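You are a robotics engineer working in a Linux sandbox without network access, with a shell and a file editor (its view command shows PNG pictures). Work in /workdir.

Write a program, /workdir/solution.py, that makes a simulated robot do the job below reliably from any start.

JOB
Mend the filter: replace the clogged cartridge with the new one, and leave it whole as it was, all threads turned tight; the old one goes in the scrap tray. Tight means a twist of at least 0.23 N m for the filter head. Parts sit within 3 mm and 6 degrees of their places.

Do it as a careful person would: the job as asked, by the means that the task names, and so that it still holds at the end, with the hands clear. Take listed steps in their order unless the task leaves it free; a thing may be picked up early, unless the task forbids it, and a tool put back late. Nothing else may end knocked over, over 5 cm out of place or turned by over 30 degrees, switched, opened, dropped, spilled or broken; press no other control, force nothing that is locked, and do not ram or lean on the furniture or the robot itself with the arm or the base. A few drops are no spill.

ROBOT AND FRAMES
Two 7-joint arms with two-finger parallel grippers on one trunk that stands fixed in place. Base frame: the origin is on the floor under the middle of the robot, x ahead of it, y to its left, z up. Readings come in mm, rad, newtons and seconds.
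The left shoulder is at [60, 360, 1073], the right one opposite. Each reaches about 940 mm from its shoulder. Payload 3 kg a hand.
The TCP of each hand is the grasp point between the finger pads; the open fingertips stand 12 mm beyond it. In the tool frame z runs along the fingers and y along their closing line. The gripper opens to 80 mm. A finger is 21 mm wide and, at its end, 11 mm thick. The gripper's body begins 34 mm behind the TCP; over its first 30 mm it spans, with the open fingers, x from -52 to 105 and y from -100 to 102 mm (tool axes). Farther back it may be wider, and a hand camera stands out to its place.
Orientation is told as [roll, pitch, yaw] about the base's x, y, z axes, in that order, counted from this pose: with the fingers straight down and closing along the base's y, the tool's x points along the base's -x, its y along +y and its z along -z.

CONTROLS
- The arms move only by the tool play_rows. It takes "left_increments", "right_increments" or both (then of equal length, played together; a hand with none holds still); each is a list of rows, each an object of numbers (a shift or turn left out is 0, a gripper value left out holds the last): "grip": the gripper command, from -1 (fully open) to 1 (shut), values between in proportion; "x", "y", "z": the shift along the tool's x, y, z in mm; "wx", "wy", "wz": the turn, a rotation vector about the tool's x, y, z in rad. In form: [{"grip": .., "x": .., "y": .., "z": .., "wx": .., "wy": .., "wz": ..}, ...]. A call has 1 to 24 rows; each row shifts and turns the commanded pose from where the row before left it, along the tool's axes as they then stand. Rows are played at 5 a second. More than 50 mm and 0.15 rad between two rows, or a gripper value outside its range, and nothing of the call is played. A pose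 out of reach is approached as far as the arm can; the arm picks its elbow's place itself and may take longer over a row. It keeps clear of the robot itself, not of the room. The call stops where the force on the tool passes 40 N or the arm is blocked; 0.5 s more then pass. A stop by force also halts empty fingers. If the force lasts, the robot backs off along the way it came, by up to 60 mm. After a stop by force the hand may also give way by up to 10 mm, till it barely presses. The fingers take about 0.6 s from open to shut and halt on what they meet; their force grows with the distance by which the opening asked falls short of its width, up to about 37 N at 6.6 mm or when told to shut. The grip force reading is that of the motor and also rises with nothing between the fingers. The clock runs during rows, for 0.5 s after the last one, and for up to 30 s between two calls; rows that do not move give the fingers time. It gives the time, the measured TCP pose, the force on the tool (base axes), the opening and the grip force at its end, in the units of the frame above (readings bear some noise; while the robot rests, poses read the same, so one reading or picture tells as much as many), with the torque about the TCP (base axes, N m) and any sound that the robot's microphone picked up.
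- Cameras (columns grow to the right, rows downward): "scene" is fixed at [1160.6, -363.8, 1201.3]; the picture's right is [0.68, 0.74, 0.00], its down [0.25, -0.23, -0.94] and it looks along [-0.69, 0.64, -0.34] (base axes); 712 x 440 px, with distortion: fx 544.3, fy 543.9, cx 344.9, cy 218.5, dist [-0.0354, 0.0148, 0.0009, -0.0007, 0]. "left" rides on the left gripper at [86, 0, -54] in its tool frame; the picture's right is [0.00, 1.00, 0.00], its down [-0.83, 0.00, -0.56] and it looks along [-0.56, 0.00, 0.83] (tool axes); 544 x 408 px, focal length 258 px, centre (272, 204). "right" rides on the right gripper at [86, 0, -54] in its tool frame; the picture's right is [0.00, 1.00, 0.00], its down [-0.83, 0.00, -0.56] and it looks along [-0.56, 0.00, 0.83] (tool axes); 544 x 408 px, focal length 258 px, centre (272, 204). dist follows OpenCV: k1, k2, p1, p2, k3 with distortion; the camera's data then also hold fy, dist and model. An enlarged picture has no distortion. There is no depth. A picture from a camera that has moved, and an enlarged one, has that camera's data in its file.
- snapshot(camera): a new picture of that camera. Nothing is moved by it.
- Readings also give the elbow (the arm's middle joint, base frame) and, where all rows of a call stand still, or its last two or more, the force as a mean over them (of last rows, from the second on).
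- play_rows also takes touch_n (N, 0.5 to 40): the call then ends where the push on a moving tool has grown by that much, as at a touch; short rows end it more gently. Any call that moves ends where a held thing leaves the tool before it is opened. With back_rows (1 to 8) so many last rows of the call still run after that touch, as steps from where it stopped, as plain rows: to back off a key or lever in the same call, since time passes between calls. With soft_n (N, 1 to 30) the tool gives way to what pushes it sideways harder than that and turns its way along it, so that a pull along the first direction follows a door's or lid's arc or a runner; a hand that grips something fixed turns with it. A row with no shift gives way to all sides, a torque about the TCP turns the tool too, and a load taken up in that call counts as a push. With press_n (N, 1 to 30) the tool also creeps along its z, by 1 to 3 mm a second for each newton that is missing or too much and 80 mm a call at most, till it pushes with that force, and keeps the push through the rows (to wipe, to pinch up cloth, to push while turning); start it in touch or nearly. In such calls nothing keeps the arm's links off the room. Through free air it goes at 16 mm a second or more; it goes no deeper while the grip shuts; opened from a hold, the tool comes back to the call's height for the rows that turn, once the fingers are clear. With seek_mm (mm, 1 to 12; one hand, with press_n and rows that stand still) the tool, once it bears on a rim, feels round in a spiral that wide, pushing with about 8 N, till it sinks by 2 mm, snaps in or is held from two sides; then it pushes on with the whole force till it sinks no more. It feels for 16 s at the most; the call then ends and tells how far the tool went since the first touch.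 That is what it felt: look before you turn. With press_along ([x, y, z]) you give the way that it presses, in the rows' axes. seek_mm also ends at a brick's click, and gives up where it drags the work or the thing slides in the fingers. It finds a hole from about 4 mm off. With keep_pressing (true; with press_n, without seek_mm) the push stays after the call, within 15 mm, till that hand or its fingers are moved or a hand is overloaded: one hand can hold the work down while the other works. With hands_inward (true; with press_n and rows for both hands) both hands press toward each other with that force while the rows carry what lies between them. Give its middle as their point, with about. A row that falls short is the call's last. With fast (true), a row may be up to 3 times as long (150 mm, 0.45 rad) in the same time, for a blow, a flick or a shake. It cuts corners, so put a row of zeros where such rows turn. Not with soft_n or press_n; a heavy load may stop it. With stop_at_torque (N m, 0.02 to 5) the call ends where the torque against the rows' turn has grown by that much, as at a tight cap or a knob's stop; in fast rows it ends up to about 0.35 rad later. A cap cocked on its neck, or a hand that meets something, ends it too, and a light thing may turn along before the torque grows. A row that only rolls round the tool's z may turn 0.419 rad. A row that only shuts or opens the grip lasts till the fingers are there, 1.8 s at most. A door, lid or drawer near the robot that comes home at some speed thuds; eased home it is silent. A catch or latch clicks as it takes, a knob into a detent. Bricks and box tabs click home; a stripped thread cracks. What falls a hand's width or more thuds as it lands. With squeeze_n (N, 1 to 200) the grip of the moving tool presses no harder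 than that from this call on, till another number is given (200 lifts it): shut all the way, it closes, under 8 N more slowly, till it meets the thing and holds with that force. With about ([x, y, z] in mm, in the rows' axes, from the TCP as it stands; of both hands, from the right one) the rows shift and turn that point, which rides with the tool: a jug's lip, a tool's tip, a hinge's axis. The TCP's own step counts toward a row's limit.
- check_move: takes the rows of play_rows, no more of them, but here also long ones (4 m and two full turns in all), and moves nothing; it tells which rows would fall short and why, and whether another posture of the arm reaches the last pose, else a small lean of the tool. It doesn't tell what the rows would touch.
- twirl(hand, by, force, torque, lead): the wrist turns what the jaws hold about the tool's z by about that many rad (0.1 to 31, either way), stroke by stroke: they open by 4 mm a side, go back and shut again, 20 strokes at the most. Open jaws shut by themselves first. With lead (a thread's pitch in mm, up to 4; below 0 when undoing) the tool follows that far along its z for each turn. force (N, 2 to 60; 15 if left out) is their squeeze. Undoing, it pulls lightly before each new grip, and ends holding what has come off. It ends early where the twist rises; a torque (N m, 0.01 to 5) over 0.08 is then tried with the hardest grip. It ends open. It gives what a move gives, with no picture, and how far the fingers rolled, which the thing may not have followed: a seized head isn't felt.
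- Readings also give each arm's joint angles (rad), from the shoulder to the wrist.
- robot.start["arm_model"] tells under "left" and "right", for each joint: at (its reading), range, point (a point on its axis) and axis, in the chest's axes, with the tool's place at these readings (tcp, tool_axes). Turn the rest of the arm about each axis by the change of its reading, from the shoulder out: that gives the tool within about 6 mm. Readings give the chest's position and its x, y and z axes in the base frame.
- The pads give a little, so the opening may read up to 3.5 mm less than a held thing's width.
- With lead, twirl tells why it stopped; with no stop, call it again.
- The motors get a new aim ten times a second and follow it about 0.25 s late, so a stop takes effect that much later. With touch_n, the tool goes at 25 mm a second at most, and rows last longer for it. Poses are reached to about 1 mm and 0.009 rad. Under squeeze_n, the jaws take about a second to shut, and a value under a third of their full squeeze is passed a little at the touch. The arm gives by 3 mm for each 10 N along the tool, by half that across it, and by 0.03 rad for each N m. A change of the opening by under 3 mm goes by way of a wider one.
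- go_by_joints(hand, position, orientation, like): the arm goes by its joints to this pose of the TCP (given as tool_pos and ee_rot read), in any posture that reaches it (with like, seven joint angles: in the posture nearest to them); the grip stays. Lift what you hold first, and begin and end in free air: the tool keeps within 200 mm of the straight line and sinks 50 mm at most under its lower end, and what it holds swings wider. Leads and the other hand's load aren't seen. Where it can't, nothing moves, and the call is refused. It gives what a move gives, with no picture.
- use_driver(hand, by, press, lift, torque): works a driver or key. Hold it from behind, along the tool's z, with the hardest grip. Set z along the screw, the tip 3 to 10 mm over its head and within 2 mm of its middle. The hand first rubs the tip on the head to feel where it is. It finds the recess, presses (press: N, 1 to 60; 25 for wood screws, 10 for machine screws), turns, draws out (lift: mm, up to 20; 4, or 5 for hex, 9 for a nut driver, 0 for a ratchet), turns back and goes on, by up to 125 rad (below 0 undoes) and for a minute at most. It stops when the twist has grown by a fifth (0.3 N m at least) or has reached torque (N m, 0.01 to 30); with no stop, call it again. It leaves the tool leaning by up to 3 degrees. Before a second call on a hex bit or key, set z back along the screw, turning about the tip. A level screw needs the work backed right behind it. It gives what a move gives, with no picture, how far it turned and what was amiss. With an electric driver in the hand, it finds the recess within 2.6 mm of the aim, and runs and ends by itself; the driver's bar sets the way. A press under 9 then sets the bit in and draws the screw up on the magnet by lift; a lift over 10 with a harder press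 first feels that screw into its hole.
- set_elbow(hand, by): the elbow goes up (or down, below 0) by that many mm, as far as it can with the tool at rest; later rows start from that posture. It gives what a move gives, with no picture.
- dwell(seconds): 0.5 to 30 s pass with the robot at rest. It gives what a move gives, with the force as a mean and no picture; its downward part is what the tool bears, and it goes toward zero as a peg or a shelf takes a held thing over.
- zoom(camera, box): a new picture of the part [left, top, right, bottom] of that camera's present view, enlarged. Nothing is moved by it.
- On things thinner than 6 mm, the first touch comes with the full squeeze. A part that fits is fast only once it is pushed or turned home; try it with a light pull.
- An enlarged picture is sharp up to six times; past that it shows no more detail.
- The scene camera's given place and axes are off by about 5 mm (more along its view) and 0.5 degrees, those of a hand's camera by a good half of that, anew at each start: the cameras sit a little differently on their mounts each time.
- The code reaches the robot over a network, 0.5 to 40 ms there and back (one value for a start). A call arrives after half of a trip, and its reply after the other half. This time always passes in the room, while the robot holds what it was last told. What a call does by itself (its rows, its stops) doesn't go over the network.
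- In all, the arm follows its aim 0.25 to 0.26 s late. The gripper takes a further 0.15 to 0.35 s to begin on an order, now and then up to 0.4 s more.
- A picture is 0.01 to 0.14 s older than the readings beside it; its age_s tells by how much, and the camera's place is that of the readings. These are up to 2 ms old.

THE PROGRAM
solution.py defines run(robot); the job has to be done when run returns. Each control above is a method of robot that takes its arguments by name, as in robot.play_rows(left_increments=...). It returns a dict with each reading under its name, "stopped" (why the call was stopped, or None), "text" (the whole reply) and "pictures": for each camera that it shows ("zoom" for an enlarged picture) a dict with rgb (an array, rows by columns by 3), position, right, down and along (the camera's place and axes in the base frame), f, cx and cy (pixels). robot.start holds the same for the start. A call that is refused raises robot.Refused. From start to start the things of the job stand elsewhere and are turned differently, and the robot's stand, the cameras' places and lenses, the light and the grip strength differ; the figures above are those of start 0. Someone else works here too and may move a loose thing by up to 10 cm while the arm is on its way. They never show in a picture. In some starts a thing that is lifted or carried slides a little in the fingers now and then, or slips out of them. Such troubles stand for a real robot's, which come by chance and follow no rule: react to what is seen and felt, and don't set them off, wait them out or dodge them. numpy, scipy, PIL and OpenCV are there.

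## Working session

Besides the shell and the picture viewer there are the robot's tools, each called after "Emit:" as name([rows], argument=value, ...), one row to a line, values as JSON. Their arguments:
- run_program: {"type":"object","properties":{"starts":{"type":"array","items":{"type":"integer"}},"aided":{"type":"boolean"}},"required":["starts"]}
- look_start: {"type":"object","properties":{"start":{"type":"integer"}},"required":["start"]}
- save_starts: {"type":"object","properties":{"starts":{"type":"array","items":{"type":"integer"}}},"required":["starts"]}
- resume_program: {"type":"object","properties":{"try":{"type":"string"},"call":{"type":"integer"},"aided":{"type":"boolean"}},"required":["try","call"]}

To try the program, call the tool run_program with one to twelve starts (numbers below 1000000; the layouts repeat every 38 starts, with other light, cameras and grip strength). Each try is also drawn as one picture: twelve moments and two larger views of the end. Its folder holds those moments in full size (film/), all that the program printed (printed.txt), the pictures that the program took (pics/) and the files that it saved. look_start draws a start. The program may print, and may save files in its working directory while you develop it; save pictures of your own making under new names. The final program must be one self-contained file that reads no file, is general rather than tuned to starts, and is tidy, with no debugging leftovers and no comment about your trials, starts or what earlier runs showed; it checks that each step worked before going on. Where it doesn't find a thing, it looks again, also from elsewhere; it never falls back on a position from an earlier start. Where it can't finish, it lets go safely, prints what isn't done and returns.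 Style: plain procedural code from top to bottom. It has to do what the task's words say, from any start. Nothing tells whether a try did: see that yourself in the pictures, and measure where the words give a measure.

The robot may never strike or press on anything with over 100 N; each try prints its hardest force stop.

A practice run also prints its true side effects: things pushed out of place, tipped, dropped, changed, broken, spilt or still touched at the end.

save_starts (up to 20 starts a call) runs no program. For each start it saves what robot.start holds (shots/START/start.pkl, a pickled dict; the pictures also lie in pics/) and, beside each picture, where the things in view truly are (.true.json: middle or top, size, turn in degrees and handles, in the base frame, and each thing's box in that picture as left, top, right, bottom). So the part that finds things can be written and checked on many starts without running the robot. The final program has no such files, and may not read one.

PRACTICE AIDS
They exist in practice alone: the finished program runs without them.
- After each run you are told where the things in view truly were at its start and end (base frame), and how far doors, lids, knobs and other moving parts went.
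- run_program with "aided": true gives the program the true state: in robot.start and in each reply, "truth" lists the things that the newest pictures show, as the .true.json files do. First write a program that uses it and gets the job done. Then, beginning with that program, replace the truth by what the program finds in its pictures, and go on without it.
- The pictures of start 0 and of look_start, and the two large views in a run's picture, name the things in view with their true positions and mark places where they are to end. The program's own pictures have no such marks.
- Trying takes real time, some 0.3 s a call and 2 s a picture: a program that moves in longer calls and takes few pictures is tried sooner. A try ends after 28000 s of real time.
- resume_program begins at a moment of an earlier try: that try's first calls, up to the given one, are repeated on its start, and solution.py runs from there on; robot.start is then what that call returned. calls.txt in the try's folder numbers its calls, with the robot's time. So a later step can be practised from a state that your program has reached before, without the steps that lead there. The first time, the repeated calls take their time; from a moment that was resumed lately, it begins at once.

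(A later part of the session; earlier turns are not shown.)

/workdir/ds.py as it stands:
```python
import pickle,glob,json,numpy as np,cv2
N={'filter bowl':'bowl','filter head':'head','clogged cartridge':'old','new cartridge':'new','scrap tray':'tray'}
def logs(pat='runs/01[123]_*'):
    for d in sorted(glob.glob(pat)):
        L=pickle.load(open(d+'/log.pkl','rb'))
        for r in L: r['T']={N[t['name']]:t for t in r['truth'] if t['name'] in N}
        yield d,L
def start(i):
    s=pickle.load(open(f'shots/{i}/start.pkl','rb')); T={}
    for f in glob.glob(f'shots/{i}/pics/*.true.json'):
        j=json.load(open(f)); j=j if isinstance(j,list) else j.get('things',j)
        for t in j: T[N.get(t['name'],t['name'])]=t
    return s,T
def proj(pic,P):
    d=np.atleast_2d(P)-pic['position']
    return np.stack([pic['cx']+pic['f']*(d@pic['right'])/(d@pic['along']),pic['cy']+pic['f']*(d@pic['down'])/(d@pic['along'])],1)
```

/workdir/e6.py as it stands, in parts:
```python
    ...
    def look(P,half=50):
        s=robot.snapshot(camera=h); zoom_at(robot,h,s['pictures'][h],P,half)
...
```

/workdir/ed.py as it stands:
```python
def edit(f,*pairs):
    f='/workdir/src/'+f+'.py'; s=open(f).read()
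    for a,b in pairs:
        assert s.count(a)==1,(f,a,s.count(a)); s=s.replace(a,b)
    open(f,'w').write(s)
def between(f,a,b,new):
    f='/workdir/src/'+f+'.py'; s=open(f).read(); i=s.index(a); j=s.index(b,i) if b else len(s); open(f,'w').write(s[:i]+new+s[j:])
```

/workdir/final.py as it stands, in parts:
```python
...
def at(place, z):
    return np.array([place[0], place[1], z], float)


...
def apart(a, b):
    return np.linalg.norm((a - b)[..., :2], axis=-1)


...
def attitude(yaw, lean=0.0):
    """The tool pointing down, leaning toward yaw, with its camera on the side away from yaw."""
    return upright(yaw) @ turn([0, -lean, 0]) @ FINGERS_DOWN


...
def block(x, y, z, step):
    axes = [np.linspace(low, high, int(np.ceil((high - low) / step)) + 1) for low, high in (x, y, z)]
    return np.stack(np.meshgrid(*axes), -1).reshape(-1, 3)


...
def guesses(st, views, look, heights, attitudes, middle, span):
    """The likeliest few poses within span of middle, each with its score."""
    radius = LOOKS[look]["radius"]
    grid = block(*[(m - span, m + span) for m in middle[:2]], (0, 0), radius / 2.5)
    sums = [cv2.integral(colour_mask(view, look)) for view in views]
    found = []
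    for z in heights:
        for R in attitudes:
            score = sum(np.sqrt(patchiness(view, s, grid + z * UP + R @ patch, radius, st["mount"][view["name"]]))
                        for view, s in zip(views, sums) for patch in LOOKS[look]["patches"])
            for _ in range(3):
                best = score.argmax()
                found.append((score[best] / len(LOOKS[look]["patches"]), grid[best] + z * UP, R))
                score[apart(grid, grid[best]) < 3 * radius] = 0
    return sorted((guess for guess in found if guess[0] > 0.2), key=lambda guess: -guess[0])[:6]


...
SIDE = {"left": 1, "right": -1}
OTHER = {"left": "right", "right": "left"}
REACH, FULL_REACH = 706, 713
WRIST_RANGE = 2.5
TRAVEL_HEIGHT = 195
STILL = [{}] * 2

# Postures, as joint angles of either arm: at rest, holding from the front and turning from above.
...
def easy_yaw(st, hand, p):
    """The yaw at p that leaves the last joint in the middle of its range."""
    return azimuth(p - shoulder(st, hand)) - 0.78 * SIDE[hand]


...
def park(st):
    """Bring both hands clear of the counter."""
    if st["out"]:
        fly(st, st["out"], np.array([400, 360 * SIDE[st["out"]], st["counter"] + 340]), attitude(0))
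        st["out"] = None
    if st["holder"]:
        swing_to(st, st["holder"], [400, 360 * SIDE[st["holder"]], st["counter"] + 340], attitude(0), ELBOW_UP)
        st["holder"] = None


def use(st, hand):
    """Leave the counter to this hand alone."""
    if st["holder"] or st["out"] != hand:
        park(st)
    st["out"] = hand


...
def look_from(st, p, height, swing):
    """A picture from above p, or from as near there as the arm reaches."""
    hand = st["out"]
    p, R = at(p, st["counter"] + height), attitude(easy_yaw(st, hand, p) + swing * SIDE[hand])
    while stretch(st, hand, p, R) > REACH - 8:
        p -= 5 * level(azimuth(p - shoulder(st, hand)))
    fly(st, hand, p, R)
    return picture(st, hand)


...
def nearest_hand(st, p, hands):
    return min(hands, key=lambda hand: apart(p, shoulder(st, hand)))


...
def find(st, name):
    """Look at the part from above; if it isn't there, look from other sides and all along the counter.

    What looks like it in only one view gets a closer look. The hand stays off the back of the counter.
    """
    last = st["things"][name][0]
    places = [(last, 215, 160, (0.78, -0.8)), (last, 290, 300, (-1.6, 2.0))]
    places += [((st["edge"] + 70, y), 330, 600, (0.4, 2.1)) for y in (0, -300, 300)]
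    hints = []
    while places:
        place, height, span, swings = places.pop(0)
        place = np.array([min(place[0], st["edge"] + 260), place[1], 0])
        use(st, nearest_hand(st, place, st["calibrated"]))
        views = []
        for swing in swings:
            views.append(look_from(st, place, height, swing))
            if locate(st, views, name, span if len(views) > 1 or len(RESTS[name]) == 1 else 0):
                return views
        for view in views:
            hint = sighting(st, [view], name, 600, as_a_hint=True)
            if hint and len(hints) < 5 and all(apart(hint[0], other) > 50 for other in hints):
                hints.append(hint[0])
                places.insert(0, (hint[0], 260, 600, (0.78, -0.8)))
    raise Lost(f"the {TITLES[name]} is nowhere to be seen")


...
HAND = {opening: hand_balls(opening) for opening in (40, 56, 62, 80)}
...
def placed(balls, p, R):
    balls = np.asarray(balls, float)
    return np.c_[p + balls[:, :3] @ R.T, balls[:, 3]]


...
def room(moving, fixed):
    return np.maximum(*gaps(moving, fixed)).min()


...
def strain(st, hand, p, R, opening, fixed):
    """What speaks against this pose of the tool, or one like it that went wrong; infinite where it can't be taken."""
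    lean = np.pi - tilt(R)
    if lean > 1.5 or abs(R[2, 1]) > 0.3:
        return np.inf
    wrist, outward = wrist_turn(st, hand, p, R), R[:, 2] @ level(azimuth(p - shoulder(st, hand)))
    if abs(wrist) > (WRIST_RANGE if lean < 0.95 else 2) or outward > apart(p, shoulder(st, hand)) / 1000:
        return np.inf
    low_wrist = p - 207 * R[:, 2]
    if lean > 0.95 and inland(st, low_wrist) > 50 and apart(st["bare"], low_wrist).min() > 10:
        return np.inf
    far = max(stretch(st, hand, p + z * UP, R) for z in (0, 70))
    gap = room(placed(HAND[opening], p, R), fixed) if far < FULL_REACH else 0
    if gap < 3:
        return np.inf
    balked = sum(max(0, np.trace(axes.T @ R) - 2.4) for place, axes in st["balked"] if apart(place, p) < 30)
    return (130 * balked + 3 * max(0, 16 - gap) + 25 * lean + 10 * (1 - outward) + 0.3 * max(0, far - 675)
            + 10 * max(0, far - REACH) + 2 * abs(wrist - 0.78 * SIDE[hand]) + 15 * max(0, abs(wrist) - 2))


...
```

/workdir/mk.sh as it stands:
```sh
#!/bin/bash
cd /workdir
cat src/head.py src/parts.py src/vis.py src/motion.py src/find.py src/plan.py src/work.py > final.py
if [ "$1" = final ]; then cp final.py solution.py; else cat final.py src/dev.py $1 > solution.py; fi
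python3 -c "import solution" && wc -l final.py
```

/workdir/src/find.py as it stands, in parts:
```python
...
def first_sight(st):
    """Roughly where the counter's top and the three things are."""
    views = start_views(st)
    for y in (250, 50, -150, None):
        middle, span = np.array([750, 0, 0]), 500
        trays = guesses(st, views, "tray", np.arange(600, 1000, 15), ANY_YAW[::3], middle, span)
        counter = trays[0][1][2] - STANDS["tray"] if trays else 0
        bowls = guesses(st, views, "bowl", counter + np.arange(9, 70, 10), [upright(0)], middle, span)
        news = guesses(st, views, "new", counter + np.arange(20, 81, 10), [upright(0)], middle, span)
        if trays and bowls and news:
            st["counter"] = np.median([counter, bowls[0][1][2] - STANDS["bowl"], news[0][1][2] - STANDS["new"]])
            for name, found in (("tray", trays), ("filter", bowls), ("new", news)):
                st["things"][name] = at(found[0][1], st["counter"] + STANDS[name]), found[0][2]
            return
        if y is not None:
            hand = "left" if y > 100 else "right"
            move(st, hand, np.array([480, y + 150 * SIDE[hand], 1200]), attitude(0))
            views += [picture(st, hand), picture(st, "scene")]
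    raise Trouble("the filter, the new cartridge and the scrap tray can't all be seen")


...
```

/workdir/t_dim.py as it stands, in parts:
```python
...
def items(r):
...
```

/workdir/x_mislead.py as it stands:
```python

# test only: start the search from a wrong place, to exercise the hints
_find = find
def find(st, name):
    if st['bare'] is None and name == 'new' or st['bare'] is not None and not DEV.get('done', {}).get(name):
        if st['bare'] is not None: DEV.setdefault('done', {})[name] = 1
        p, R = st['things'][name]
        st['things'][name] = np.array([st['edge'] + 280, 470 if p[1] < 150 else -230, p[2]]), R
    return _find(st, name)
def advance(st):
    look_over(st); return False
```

```bash
cd /workdir && cut -c1-170 runs/044_start194/out.txt; grep -n -B8 -A3 "other arm" runs/044_start194/verbose.txt | cut -c1-260; for s in 191 60 168; do echo; cut -c1-110 runs/044_start$s/out.txt | grep locate; done
```

```text
   0.0  survey 
   0.0   first_sight counter 772.5 tray [566.7  83.3 785. ] err [12.7 -2.7 -7. ] dyaw -18.0 tilt 0/0 <<<< | filter [733.9 112.9 893.5] err [ 7.9 -5.1 -7.5] dyaw -52.0 til
  42.4   calibrate left counter 779.8 mount [-1.   0.6  0. ] [-0. -0.  0.] [724.9 118.2 900.8] err [-1.1  0.2 -0.2] dyaw -0.1 tilt 0/0 [0.84, 0.84] [6s]
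  46.1   front_edge 482.9002596664434 
  48.1   front_edge 483.9002596664434 
  51.9   locate #[5] new NOT FOUND [0.0] 
  55.4   locate #[5, 6] new NOT FOUND [0.0] 
  60.7   locate #[7] new NOT FOUND [0.0] 
  67.6   locate #[7, 8] new NOT FOUND [0.0] 
  76.0   locate #[9] new NOT FOUND [0.0] 
  79.7   locate #[9, 10] new NOT FOUND [0.0, 0.35, 0.22, 0.22, 0.24, 0.17, 0.22, 0.18, 0.21, 0.27, 0.24, 0.17, 0.17, 0.15, 0.17] [5s]
  96.4   locate #[11] new NOT FOUND [0.0] 
  98.3   !! survey Trouble('stopped in row 3 (right hand): the force on the tool passed its limit at 46 N (the readings are from after the stop) (hand on the other arm); 
  98.3  let_go 
 100.9  survey 
 103.8   front_edge 482.9002596664434 
 105.9   front_edge 484.9002596664434 
 109.8   locate #[14] new NOT FOUND [0.0] 
 113.3   locate #[14, 15] new NOT FOUND [0.0] 
 118.6   locate #[16] new NOT FOUND [0.0] 
 125.5   locate #[16, 17] new NOT FOUND [0.0] 
 134.5   locate #[18] new NOT FOUND [0.0] 
 138.2   locate #[18, 19] new NOT FOUND [0.0, 0.16, 0.23, 0.11, 0.13, 0.19, 0.13, 0.12, 0.18, 0.28, 0.13, 0.09, 0.11, 0.16, 0.13] [5s]
 153.1   locate #[20] new NOT FOUND [0.0] 
 156.8   locate #[20, 21] new NOT FOUND [0.0, 0.37, 0.12, 0.22, 0.14, 0.2, 0.17, 0.1, 0.16, 0.22, 0.14, 0.17, 0.17, 0.12, 0.16] [5s]
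 169.3   locate #[22] new NOT FOUND [0.0] 
 173.0   locate #[22, 23] new NOT FOUND [0.0, 0.21, 0.17, 0.12, 0.09, 0.07, 0.07, 0.05, 0.12, 0.1, 0.15, 0.12, 0.11, 0.1] [5s]
 185.8   locate #[24] new NOT FOUND [0.0] 
 189.5   locate #[24, 25] new [575.5 282.4 829.8] err [-1.5  0.4 -0.2] tilt 0/0 [0.0, 1.0, 0.22, 0.21, 0.13, 0.11, 0.24, 0.23, 0.14, 0.31, 0.09, 0.32, 0.19, 0.17, 0.33] [
 198.3   locate #[26] tray [551.4  87.8 792.3] err [-2.6  1.8  0.3] dyaw 0.4 tilt 0/0 [0.98] 
 201.3  survey bare 2683 ends (np.float64(-252.2002875129235), np.float64(638.3595014971495)) scene [ 2.2 -0.7 -8.8] 
 201.3  look_over 
 204.8   locate #[28] tray NOT FOUND [0.0] 
 208.4   locate #[28, 29] tray NOT FOUND [0.0, 0.0, 0.02, 0.01, 0.0, 0.03, 0.03] 
 213.0   locate #[30] tray NOT FOUND [0.0, 0.24, 0.23, 0.25, 0.21, 0.12, 0.19] 
 220.5   locate #[30, 31] tray NOT FOUND [0.0, 0.12, 0.12, 0.12, 0.1, 0.06, 0.1] 
 226.7   locate #[32] tray [551.   87.5 792.3] err [-3.   1.5  0.3] dyaw 0.3 tilt 0/0 [0.0, 0.99, 0.41, 0.99, 0.44, 0.38, 1.0] 
 230.7   locate #[33] filter NOT FOUND [0.09] 
 234.3   locate #[33, 34] filter NOT FOUND [0.15, 0.15, 0.19, 0.11, 0.2, 0.16, 0.14, 0.43, 0.38, 0.33, 0.41, 0.2, 0.42, 0.17, 0.26, 0.16] [4s]
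 266.5   locate #[35] filter NOT FOUND [0.0] 
 270.0   locate #[35, 36] filter [725.1 118.3 900.8] err [-0.9  0.3 -0.2] dyaw 0.2 tilt 0/0 [0.0, 0.92, 0.92, 0.47, 0.47, 0.13, 0.47, 0.4, 0.28, 0.32, 0.28, 0.32, 0.29, 0
 293.9   locate #[37] new NOT FOUND [0.0] 
 297.3   locate #[37, 38] new NOT FOUND [0.0] 
 302.6   locate #[39] new NOT FOUND [0.0] 
 309.4   locate #[39, 40] new NOT FOUND [0.0] 
 317.2   locate #[41] new NOT FOUND [0.0] 
 320.9   locate #[41, 42] new NOT FOUND [0.0, 0.29, 0.26, 0.17, 0.14, 0.21, 0.12, 0.16, 0.13, 0.16, 0.13, 0.16, 0.14, 0.12, 0.22] [5s]
 335.4   locate #[43] new NOT FOUND [0.0] 
 339.0   locate #[43, 44] new NOT FOUND [0.0, 0.4, 0.0, 0.16, 0.25, 0.11, 0.11, 0.11, 0.11, 0.25, 0.08, 0.13, 0.12, 0.13, 0.1] [5s]
 351.6   locate #[45] new NOT FOUND [0.0] 
 355.1   locate #[45, 46] new [575.5 282.1 829.8] err [-1.5  0.1 -0.2] tilt 0/0 [0.0, 1.0, 0.19, 0.19, 0.04, 0.22, 0.28, 0.04, 0.21, 0.3, 0.19, 0.31, 0.3, 0.04, 0.22] [5s
 355.1  look_over 
 363.2   locate #[47] tray [550.7  87.6 792.3] err [-3.3  1.6  0.3] dyaw 0.5 tilt 0/0 [0.86] 
 365.4   locate #[48] filter [724.5 118.3 900.8] err [-1.5  0.3 -0.2] dyaw -1.0 tilt 0/0 [0.81] 
 367.7   locate #[49] new [575.5 282.8 829.8] err [-1.5  0.8 -0.2] tilt 0/0 [1.0] 
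 367.7  look_over 
 370.0   locate #[50] tray [550.7  87.7 792.3] err [-3.3  1.7  0.3] dyaw 0.5 tilt 0/0 [0.9] 
 372.2   locate #[51] filter [724.  118.3 900.8] err [-2.   0.3 -0.2] dyaw -0.9 tilt 0/0 [0.86] 
 374.6   locate #[52] new [575.3 282.9 829.8] err [-1.7  0.9 -0.2] tilt 0/0 [1.0] 
 374.6  let_go 
 379.5  END cpu 170 pics 53 bowl [726.0, 118.0, 819.0] y-128.0 t0 | new [577.0, 282.0, 830.0] y-142.0 t0 | head [726.0, 118.0, 879.0] y-128.0 t0 | tray [554.0, 86.0, 792.

  51.9   locate #[5] new NOT FOUND [0.46] 
  55.4   locate #[5, 6] new NOT FOUND [0.26, 0.26, 0.22, 0.2, 0.33, 0.26, 0.18, 0.37, 0.33, 0.51, 0.32, 0.31, 
  68.2   locate #[7] new NOT FOUND [0.25] 
  71.7   locate #[7, 8] new NOT FOUND [0.17, 0.18, 0.5, 0.09, 0.35, 0.21, 0.23, 0.35, 0.19, 0.02, 0.54, 0.3, 0
  86.8   locate #[9] new NOT FOUND [0.0] 
  90.3   locate #[9, 10] new [858.4  28.8 829.8] err [ 0.4  0.8 -0.2] tilt 0/0 [0.0, 1.0, 0.09, 0.13, 0.16, 0.
  98.0   locate #[11] tray [ 780.5 -108.   792.3] err [-1.5  2.   0.3] dyaw 0.2 tilt 0/0 [0.99] 
 105.9   locate #[13] tray NOT FOUND [0.0] 
 109.4   locate #[13, 14] tray NOT FOUND [0.0] 
 113.0   locate #[15] tray NOT FOUND [0.0] 
 119.9   locate #[15, 16] tray NOT FOUND [0.0] 
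 125.7   locate #[17] tray [ 781.4 -108.4  792.3] err [-0.6  1.6  0.3] dyaw -0.2 tilt 0/0 [0.0, 1.0, 1.0, 1.0,
 130.4   locate #[18] filter NOT FOUND [0.0] 
 133.9   locate #[18, 19] filter NOT FOUND [0.07, 0.14, 0.15, 0.15, 0.23, 0.12, 0.19, 0.2, 0.29, 0.24, 0.29, 0
 166.6   locate #[20] filter NOT FOUND [0.0] 
 170.1   locate #[20, 21] filter [768.1  91.  900.8] err [-0.9 -0.  -0.2] dyaw -0.8 tilt 0/0 [0.0, 0.8, 0.8, 0
 198.7   locate #[22] new NOT FOUND [0.45] 
 202.3   locate #[22, 23] new NOT FOUND [0.24, 0.24, 0.01, 0.21, 0.34, 0.27, 0.18, 0.34, 0.33, 0.31, 0.56, 0.2
 213.8   locate #[24] new NOT FOUND [0.0] 
 217.3   locate #[24, 25] new [858.2  28.9 829.8] err [ 0.2  0.9 -0.2] tilt 0/0 [0.0, 1.0, 0.13, 0.08, 0.14, 0
 224.9   locate #[26] tray [ 780.8 -108.2  792.3] err [-1.2  1.8  0.3] dyaw 0.3 tilt 0/0 [0.99] 
 227.1   locate #[27] filter [768.8  92.4 900.8] err [-0.2  1.4 -0.2] dyaw 1.0 tilt 0/0 [0.88] 
 228.6   locate #[28] new [857.9  29.  829.8] err [-0.1  1.  -0.2] tilt 0/0 [1.0] 
 230.5   locate #[29] tray [ 780.8 -108.3  792.3] err [-1.2  1.7  0.3] dyaw 0.3 tilt 0/0 [0.99] 
 232.7   locate #[30] filter [768.9  92.2 900.8] err [-0.1  1.2 -0.2] dyaw 1.0 tilt 0/0 [0.86] 
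 234.1   locate #[31] new [858.2  28.9 829.8] err [ 0.2  0.9 -0.2] tilt 0/0 [1.0] 

  51.2   locate #[5] new NOT FOUND [0.49] 
  54.7   locate #[5, 6] new NOT FOUND [0.25, 0.23, 0.33, 0.3, 0.15, 0.2, 0.35, 0.31, 0.32, 0.11, 0.34, 0.16, 0
  66.3   locate #[7] new NOT FOUND [0.0] 
  69.7   locate #[7, 8] new [887.8 142.  829.8] err [ 1.8  1.  -0.2] tilt 0/0 [0.0, 1.0, 0.05, 0.24, 0.22, 0.1
  77.4   locate #[9] tray [807.3 -58.6 792.3] err [0.3 2.4 0.3] dyaw -0.2 tilt 0/0 [1.0] 
  84.9   locate #[11] tray NOT FOUND [0.0] 
  88.4   locate #[11, 12] tray NOT FOUND [0.0] 
  93.8   locate #[13] tray [807.1 -58.4 792.3] err [0.1 2.6 0.3] dyaw -0.3 tilt 0/0 [0.0, 1.0, 1.0, 1.0, 1.0, 
  98.3   locate #[14] filter NOT FOUND [0.0] 
 101.7   locate #[14, 15] filter NOT FOUND [0.0, 0.13, 0.22, 0.22, 0.22, 0.24, 0.23, 0.44, 0.35, 0.45, 0.43, 0
 134.7   locate #[16] filter NOT FOUND [0.0] 
 138.1   locate #[16, 17] filter [710.  132.7 900.8] err [-2.  -0.4 -0.2] dyaw -1.3 tilt 0/0 [0.0, 0.62, 0.62,
 165.7   locate #[18] new NOT FOUND [0.55] 
 169.2   locate #[18, 19] new NOT FOUND [0.28, 0.28, 0.31, 0.23, 0.18, 0.22, 0.34, 0.33, 0.41, 0.28, 0.41, 0.4
 181.1   locate #[20] new NOT FOUND [0.0] 
 184.5   locate #[20, 21] new [887.6 142.  829.8] err [ 1.6  1.  -0.2] tilt 0/0 [0.0, 1.0, 0.05, 0.2, 0.24, 0.
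 192.5   locate #[22] tray [806.9 -58.3 792.3] err [-0.1  2.7  0.3] dyaw -0.1 tilt 0/0 [1.0] 
 194.4   locate #[23] filter [713.6 134.  900.8] err [ 1.6  1.  -0.2] dyaw -0.2 tilt 0/0 [0.74] 
 196.2   locate #[24] new [887.2 141.8 829.8] err [ 1.2  0.8 -0.2] tilt 0/0 [1.0] 
 198.3   locate #[25] tray [807.  -58.2 792.3] err [0.  2.8 0.3] dyaw -0.0 tilt 0/0 [1.0] 
 200.2   locate #[26] filter [713.1 134.  900.8] err [ 1.1  1.  -0.2] dyaw -0.1 tilt 0/0 [0.76] 
 201.9   locate #[27] new [887.2 142.2 829.8] err [ 1.2  1.2 -0.2] tilt 0/0 [1.0] 

  50.0   locate #[5] new NOT FOUND [0.0] 
  53.4   locate #[5, 6] new NOT FOUND [0.0] 
  58.7   locate #[7] new NOT FOUND [0.0] 
  65.6   locate #[7, 8] new NOT FOUND [0.0] 
  73.8   locate #[9] new NOT FOUND [0.0] 
  77.2   locate #[9, 10] new [727.5 307.9 829.9] err [-0.5  0.9 -0.1] tilt 0/0 [0.0, 1.0, 0.08, 0.17, 0.21, 0.
  85.0   locate #[11] tray [720.5 107.2 792.4] err [-1.5  2.2  0.4] dyaw 0.4 tilt 0/0 [0.99] 
  91.9   locate #[13] tray NOT FOUND [0.0] 
  95.4   locate #[13, 14] tray NOT FOUND [0.0, 0.0, 0.0, 0.0] 
  99.8   locate #[15] tray [720.3 106.8 792.4] err [-1.7  1.8  0.4] dyaw 0.4 tilt 0/0 [0.0, 0.42, 0.38, 0.42, 
 102.8   locate #[16] filter NOT FOUND [0.0] 
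 106.2   locate #[16, 17] filter NOT FOUND [0.0] 
 133.2   locate #[18] filter NOT FOUND [0.0] 
 139.9   locate #[18, 19] filter NOT FOUND [0.0, 0.17, 0.14, 0.17, 0.18, 0.05, 0.03] [6s]
 173.4   locate #[20] filter NOT FOUND [0.0] 
 176.8   locate #[20, 21] filter [640.  243.1 900.9] err [-1.   0.1 -0.1] dyaw 0.1 tilt 0/0 [0.0, 0.74, 0.77, 
 203.3   locate #[22] new NOT FOUND [0.0] 
 206.8   locate #[22, 23] new NOT FOUND [0.0] 
 211.9   locate #[24] new NOT FOUND [0.0] 
 218.6   locate #[24, 25] new NOT FOUND [0.0] 
 226.8   locate #[26] new NOT FOUND [0.0] 
 230.3   locate #[26, 27] new [727.9 308.1 829.9] err [-0.1  1.1 -0.1] tilt 0/0 [0.0, 1.0, 0.08, 0.21, 0.17, 0
 237.9   locate #[28] tray [720.4 107.  792.4] err [-1.6  2.   0.4] dyaw 0.4 tilt 0/0 [0.99] 
 239.8   locate #[29] filter [640.9 244.3 900.9] err [-0.1  1.3 -0.1] dyaw -0.6 tilt 0/0 [0.8] 
 241.5   locate #[30] new [727.8 308.1 829.9] err [-0.2  1.1 -0.1] tilt 0/0 [1.0] 
 243.8   locate #[31] tray [720.3 107.1 792.4] err [-1.7  2.1  0.4] dyaw 0.4 tilt 0/0 [0.98] 
 245.8   locate #[32] filter [640.  243.9 900.9] err [-1.   0.9 -0.1] dyaw 0.7 tilt 0/0 [0.81] 
 247.4   locate #[33] new [727.9 307.8 829.9] err [-0.1  0.8 -0.1] tilt 0/0 [1.0] 
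```

View /workdir/runs/044_start194/film.png

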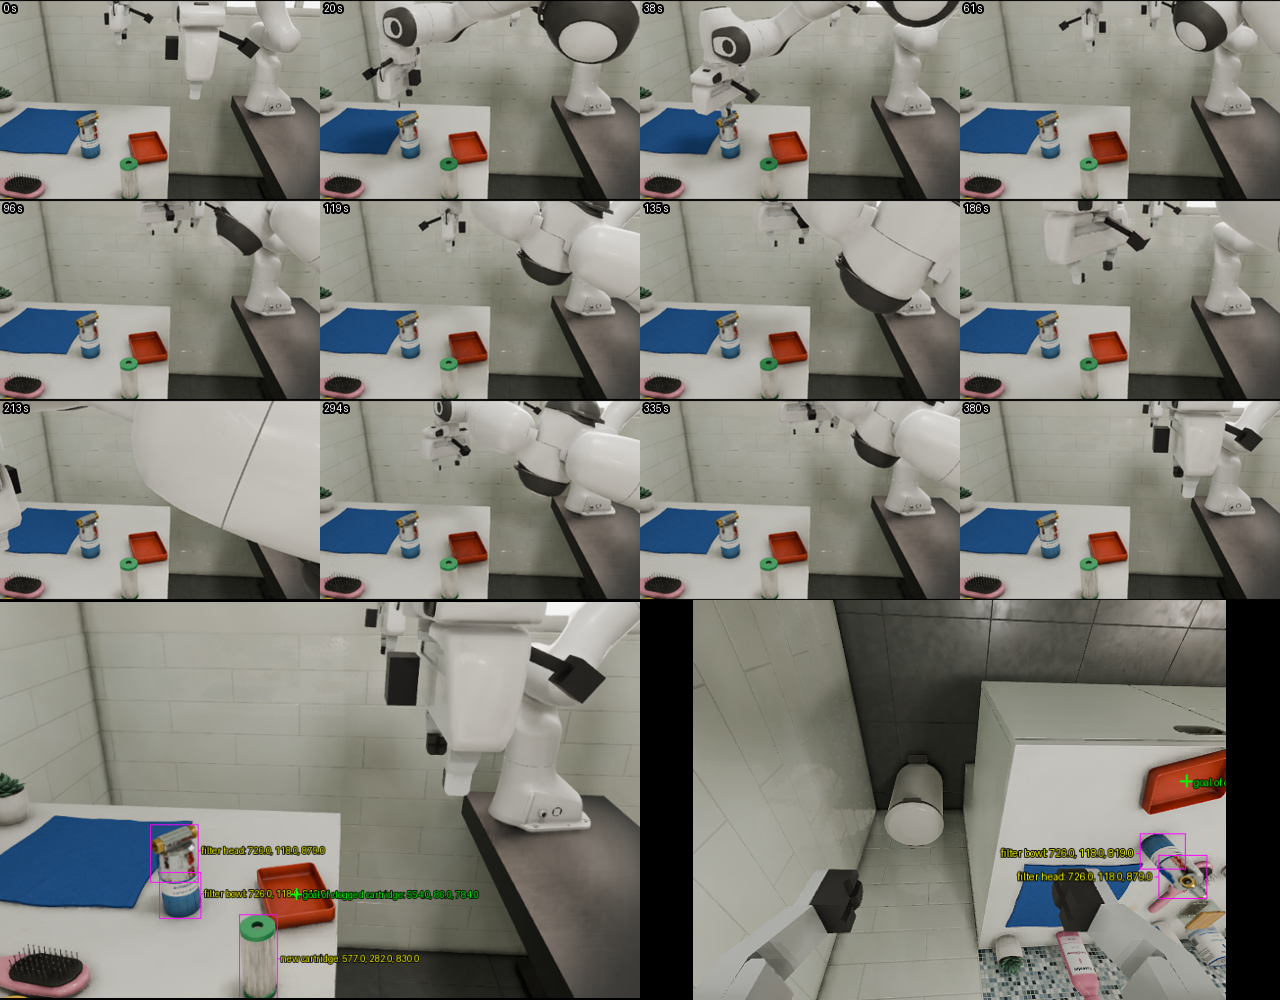

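```bash
cd /workdir && awk '$1>75 && $1<102' runs/044_start194/verbose.txt | cut -c1-330; awk '$1>150 && $1<158' runs/044_start194/verbose.txt | cut -c1-230; cat > t_near.py <<'E'
import re,glob,numpy as np
rows=[]
for f in sorted(glob.glob('runs/0[34]*/verbose.txt')):
    if not 33<=int(f[5:8])<44: continue
    best=(1e9,)
    for l in open(f):
        if l.count('| ')!=1: continue
        m=re.search(r'\| ([lr]) \[([^\]]*)\] (\S+) ',l)
        p=np.array(eval(m[2])); s=1 if m[1]=='l' else -1
        if float(l.split()[0])<12: continue
        best=min(best,(round(float(np.hypot(p[0]-400,p[1]+360*s))),m[1],p.round().tolist(),m[3],l.split()[0],f[5:-12]))
    rows.append(best)
for r in sorted(rows)[:12]: print(r)
E
python3 t_near.py
```

```text
76.0 left 13 {'x': 89.31, 'y': 106.2, 'z': -40.07, 'wz': 1.52}  | l [554.7, 0.6, 1108.9] -1.01 F[0.1, 0.0, -0.14] M[0.05, 0.03, 0.0] w79.8 e[ 188.  306. 1366.] q7 -0.293 
79.7 left 15 {'x': 0.57, 'y': -0.68, 'z': -0.9, 'wz': -1.7}  | l [554.1, -0.1, 1110.4] 0.688 F[-0.1, -0.01, 0.04] M[-0.01, 0.0, 0.03] w79.8 e[ 178.  298. 1370.] q7 1.377 
96.4 left 17 {'x': -5.32, 'y': -199.98, 'z': 1.05, 'wz': 2.0}  | l [516.3, -221.7, 1108.1] -1.297 F[27.76, 15.69, -0.39] M[-1.29, 2.2, -0.02] w79.8 e[ 296.  194. 1225.] q7 -0.094 
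98.3 left 15 {'x': 5.75, 'y': -13.78, 'z': -1.18, 'wz': -1.69}  | l [514.3, -222.0, 1109.3] -1.197 F[0.5, 0.7, -0.4] M[-0.03, -0.02, 0.05] w79.8 e[ 326.  204. 1191.] q7 0.103 stopped in row 3 (right hand): the force on the tool passed its limit at 46 N (the reading
99.0 left 1 {'grip': -1.0}  | l [515.0, -221.2, 1110.2] -1.187 F[0.29, 0.27, 0.05] M[-0.02, -0.01, -0.01] w79.8 e[ 322.  201. 1190.] q7 0.112 
100.1 left 3 {}  | l [514.9, -221.3, 1110.3] -1.189 F[0.27, 0.31, -0.29] M[0.0, 0.0, -0.06] w79.8 e[ 323.  202. 1188.] q7 0.112 
100.9 left 1 {'grip': -1.0}  | l [514.9, -221.3, 1110.2] -1.189 F[0.43, 0.72, -0.43] M[-0.02, 0.0, -0.03] w79.8 e[ 323.  202. 1188.] q7 0.112 
153.1 left 17 {'x': -4.84, 'y': -199.74, 'z': 0.76, 'wz': 2.0}  | l [510.4, -226.9, 1108.6] -1.304 F[14.61, 9.48, -0.41] M[-0.76, 1.11, -0.1] w79.8 e[ 310.  188. 1193.] q7 -0.019 
156.8 left 15 {'x': 2.73, 'y': -6.79, 'z': -1.06, 'wz': -1.7}  | l [497.3, -233.5, 1113.7] 0.3 F[-5.51, 26.93, 0.93] M[-1.77, -0.22, -2.93] w79.8 e[ 312.  201. 1203.] q7 1.639 
(195, 'r', [540.0, 224.0, 974.0], '0.112', '195.6', '040_start134')
(228, 'r', [527.0, 171.0, 974.0], '-0.475', '95.9', '036_start138')
(228, 'r', [590.0, 235.0, 971.0], '0.876', '655.4', '043_start196')
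(229, 'r', [530.0, 171.0, 976.0], '1.625', '97.8', '033_start100')
(229, 'r', [590.0, 231.0, 971.0], '0.848', '731.4', '034_start120')
(229, 'r', [592.0, 236.0, 969.0], '0.86', '683.6', '033_start82')
(230, 'l', [553.0, -188.0, 1108.0], '3.066', '76.1', '043_start191')
(230, 'r', [533.0, 172.0, 976.0], '1.62', '93.3', '042_start176')
(230, 'r', [594.0, 236.0, 972.0], '0.836', '695.0', '040_start158')
(245, 'l', [587.0, -202.0, 996.0], '-0.822', '48.0', '043_start192')
(246, 'r', [577.0, 189.0, 958.0], '2.601', '449.3', '037_start150')
(247, 'r', [578.0, 189.0, 941.0], '0.789', '298.0', '043_start188')
```

```bash
cd /workdir && python3 - <<'E'
from ed import *
edit('find',
('''    What looks like it in only one view gets a closer look. The hand stays off the back of the counter.
''','''    What looks like it in only one view gets a closer look. The hand keeps off the back of the counter
    and off the other hand.
'''),
('''        place = np.array([min(place[0], st["edge"] + 260), place[1], 0])
        use(st, nearest_hand(st, place, st["calibrated"]))
''','''        hand = nearest_hand(st, at(place, 0), st["calibrated"])
        place = min(place[0], st["edge"] + 260), SIDE[hand] * max(SIDE[hand] * place[1], -130)
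        use(st, hand)
'''),
('''    p, R = at(p, st["counter"] + height), attitude(easy_yaw(st, hand, p) + swing * SIDE[hand])
''','''    p = at(p, st["counter"] + height)
    R = attitude(easy_yaw(st, hand, p) + swing * SIDE[hand])
'''))
edit('motion',
('''TRAVEL_HEIGHT = 195
''','''TRAVEL_HEIGHT = 195
PARKED = {hand: np.array([400, 360 * side, 0]) for hand, side in SIDE.items()}
'''),
('np.array([400, 360 * SIDE[st["out"]], st["counter"] + 340])','at(PARKED[st["out"]], st["counter"] + 340)'),
('[400, 360 * SIDE[st["holder"]], st["counter"] + 340]','at(PARKED[st["holder"]], st["counter"] + 340)'))
edit('plan',
('''    gap = room(placed(HAND[opening], p, R), fixed) if far < FULL_REACH else 0
''','''    gap = room(placed(HAND[opening], p, R), fixed) if far < FULL_REACH else 0
    gap = min(gap, apart(p - 150 * R[:, 2], PARKED[OTHER[hand]]) - 185)
'''))
E
./mk.sh x_mislead.py; awk 'length>120' final.py; sed -n '/^def find/,/^def start_views/p' final.py
```

```text
1513 final.py
def find(st, name):
    """Look at the part from above; if it isn't there, look from other sides and all along the counter.

    What looks like it in only one view gets a closer look. The hand keeps off the back of the counter
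    and off the other hand.
    """
    last = st["things"][name][0]
    places = [(last, 215, 160, (0.78, -0.8)), (last, 290, 300, (-1.6, 2.0))]
    places += [((st["edge"] + 70, y), 330, 600, (0.4, 2.1)) for y in (0, -300, 300)]
    hints = []
    while places:
        place, height, span, swings = places.pop(0)
        hand = nearest_hand(st, at(place, 0), st["calibrated"])
        place = min(place[0], st["edge"] + 260), SIDE[hand] * max(SIDE[hand] * place[1], -130)
        use(st, hand)
        views = []
        for swing in swings:
            views.append(look_from(st, place, height, swing))
            if locate(st, views, name, span if len(views) > 1 or len(RESTS[name]) == 1 else 0):
                return views
        for view in views:
            hint = sighting(st, [view], name, 600, as_a_hint=True)
            if hint and len(hints) < 5 and all(apart(hint[0], other) > 50 for other in hints):
                hints.append(hint[0])
                places.insert(0, (hint[0], 260, 600, (0.78, -0.8)))
    raise Lost(f"the {TITLES[name]} is nowhere to be seen")


def start_views(st):
```

Emit:
run_program(starts=[194,192,181], aided=true)

```text
start 194: the program ran to its end; ended at 301 s after 96 calls; force stops 0; side effects: none; picture: runs/045_start194/film.png
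truly, at the start (base frame, mm): filter bowl middle [726.0, 118.0, 819.0], turned -128.0 degrees; new cartridge middle [577.0, 282.0, 830.0], turned -142.0 degrees; filter head middle [726.0, 118.0, 879.0], turned -128.0 degrees; tray top [554.0, 86.0, 784.0], turned 108.0 degrees; scrap tray middle [554.0, 86.0, 792.0], turned 108.0 degrees; face cloth middle [951.0, -19.0, 783.0]
truly, at the end (base frame, mm): filter bowl middle [726.0, 118.0, 819.0], turned -128.0 degrees; new cartridge middle [577.0, 282.0, 830.0], turned -142.0 degrees; filter head middle [726.0, 118.0, 879.0], turned -128.0 degrees; tray top [554.0, 86.0, 784.0], turned 108.0 degrees
truly, parts that move: right upper drawer slides from 0 (shut) to 410 (open) mm: 0 at the start, 0 to 0 on the way, 0 at the end
Not done: the cartridge is not replaced

start 192: the program ran to its end; ended at 485 s after 231 calls; force stops 0; side effects: none; picture: runs/045_start192/film.png
truly, at the start (base frame, mm): filter bowl middle [600.0, -10.0, 819.0], turned -34.0 degrees; new cartridge middle [725.0, -96.0, 830.0], turned -124.0 degrees; filter head middle [600.0, -10.0, 879.0], turned -34.0 degrees; tray top [610.0, -215.0, 784.0], turned 0.0 degrees; scrap tray middle [610.0, -215.0, 792.0], turned 0.0 degrees; lid middle [830.0, 250.0, 828.0], turned -90.0 degrees; body butter jar middle [830.0, 250.0, 805.0], turned -90.0 degrees
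truly, at the end (base frame, mm): filter bowl middle [600.0, -10.0, 819.0], turned -34.0 degrees; new cartridge middle [725.0, -96.0, 830.0], turned -124.0 degrees; filter head middle [600.0, -10.0, 879.0], turned -34.0 degrees; tray top [610.0, -215.0, 784.0], turned 0.0 degrees; scrap tray middle [610.0, -215.0, 792.0], turned 0.0 degrees
truly, parts that move: counter cupboard door turns from 0 (shut) to 105 (open) degrees: 0 at the start, 0 to 0 on the way, 0 at the end; right upper drawer slides from 0 (shut) to 410 (open) mm: 0 at the start, 0 to 0 on the way, 0 at the end
Trouble: the scrap tray is nowhere to be seen
Trouble: the scrap tray is nowhere to be seen
Trouble: the scrap tray is nowhere to be seen
Trouble: the scrap tray is nowhere to be seen
Trouble: the scrap tray is nowhere to be seen
Trouble: the scrap tray is nowhere to be seen
Trouble: the scrap tray is nowhere to be seen
Trouble: the scrap tray is nowhere to be seen
Not done: the cartridge is not replaced

start 181: the program ran to its end; ended at 339 s after 93 calls; force stops 0; side effects: none; picture: runs/045_start181/film.png
truly, at the start (base frame, mm): filter bowl middle [646.0, -1.0, 819.0], turned -65.0 degrees; new cartridge middle [557.0, 76.0, 830.0], turned 167.0 degrees; filter head middle [646.0, -1.0, 879.0], turned -65.0 degrees; tray top [630.0, -148.0, 784.0], turned -158.0 degrees; lid middle [830.0, 250.0, 828.0], turned -90.0 degrees; scrap tray middle [630.0, -148.0, 792.0], turned -158.0 degrees; body butter jar middle [830.0, 250.0, 805.0], turned -90.0 degrees; hairbrush middle [910.0, 129.0, 800.0], turned 172.0 degrees; toothbrush middle [890.0, 360.0, 788.0], turned 8.0 degrees
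truly, at the end (base frame, mm): filter bowl middle [646.0, -1.0, 819.0], turned -65.0 degrees; new cartridge middle [557.0, 76.0, 830.0], turned 167.0 degrees; filter head middle [646.0, -1.0, 879.0], turned -65.0 degrees; tray top [630.0, -148.0, 784.0], turned -158.0 degrees
truly, parts that move: right upper drawer slides from 0 (shut) to 410 (open) mm: 0 at the start, 0 to 0 on the way, 0 at the end; counter cupboard door turns from 0 (shut) to 105 (open) degrees: 0 at the start, 0 to 0 on the way, 0 at the end
Not done: the cartridge is not replaced
```

```bash
cd /workdir && python3 - <<'E'
from ed import *
edit('vis',
('''    """The likeliest few poses within span of middle, each with its score."""''','''    """The likeliest few poses in front of the robot and within span of middle, each with its score."""'''),
('''    grid = block(*[(m - span, m + span) for m in middle[:2]], (0, 0), radius / 2.5)
''','''    bounds = np.clip([middle[:2] - span, middle[:2] + span], (350, -700), (1150, 700))
    grid = block(*bounds.T, (0, 0), radius / 2.5)
'''))
edit('find',
('330, 600, (0.4, 2.1))','330, np.inf, (0.4, 2.1))'),
('name, 600, as_a_hint=True','name, np.inf, as_a_hint=True'),
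('(hint[0], 260, 600, (0.78, -0.8))','(hint[0], 260, np.inf, (0.78, -0.8))'),
('''        middle, span = np.array([750, 0, 0]), 500
''','''        middle, span = np.array([750, 0, 0]), 500
'''))
E
./mk.sh; cat t_first3.py | head -30
```

```text
1514 final.py
import sys, glob, pickle, json, numpy as np, os
from PIL import Image
from final import *
import ds
np.set_printoptions(precision=2,suppress=True,linewidth=200)
C={}
for n in range(38):
    T={t['name']:t for f in glob.glob(f'shots/{n}/pics/*.true.json') for t in json.load(open(f))['things']}; C[n]=np.array(T['filter bowl']['centre'],float)
D={int(d.split('start')[1]):d for d in sorted(glob.glob('runs/*_start*')) if os.path.exists(d+'/pics/000_scene.png')}; out={}
for n,d in D.items():
    if n<38: continue
    views=[prepare(dict(json.load(open(f'{d}/pics/000_{c}.json')),rgb=np.array(Image.open(f'{d}/pics/000_{c}.png').convert('RGB'))),c) for c in('scene','left','right')]; c=C[n%38]
    for hi in map(float,sys.argv[1:]):
        LOOKS['bowl']['hue']=(190,hi)
        radius=27; grid=block((250,1250),(-500,500),(0,0),radius/2.5); sums=[cv2.integral(colour_mask(v,'bowl')) for v in views]; good=bad=0
        for z in 777+np.arange(9,70,10):
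            s=sum(np.sqrt(patchiness(v,m,grid+z*UP+np.array(p),radius,np.zeros(6))) for v,m in zip(views,sums) for p in LOOKS['bowl']['patches'])/2
            near=apart(grid,c); good=max(good,s[near<30].max()); bad=max(bad,s[near>90].max())
        out.setdefault(hi,[]).append((good,bad))
for hi,a in out.items():
    a=np.array(a); print(hi,len(a),'good',np.percentile(a[:,0],[0,5,50]),'bad',np.percentile(a[:,1],[50,95,100]),'margin',np.sort(a[:,0]-a[:,1])[:8])
```

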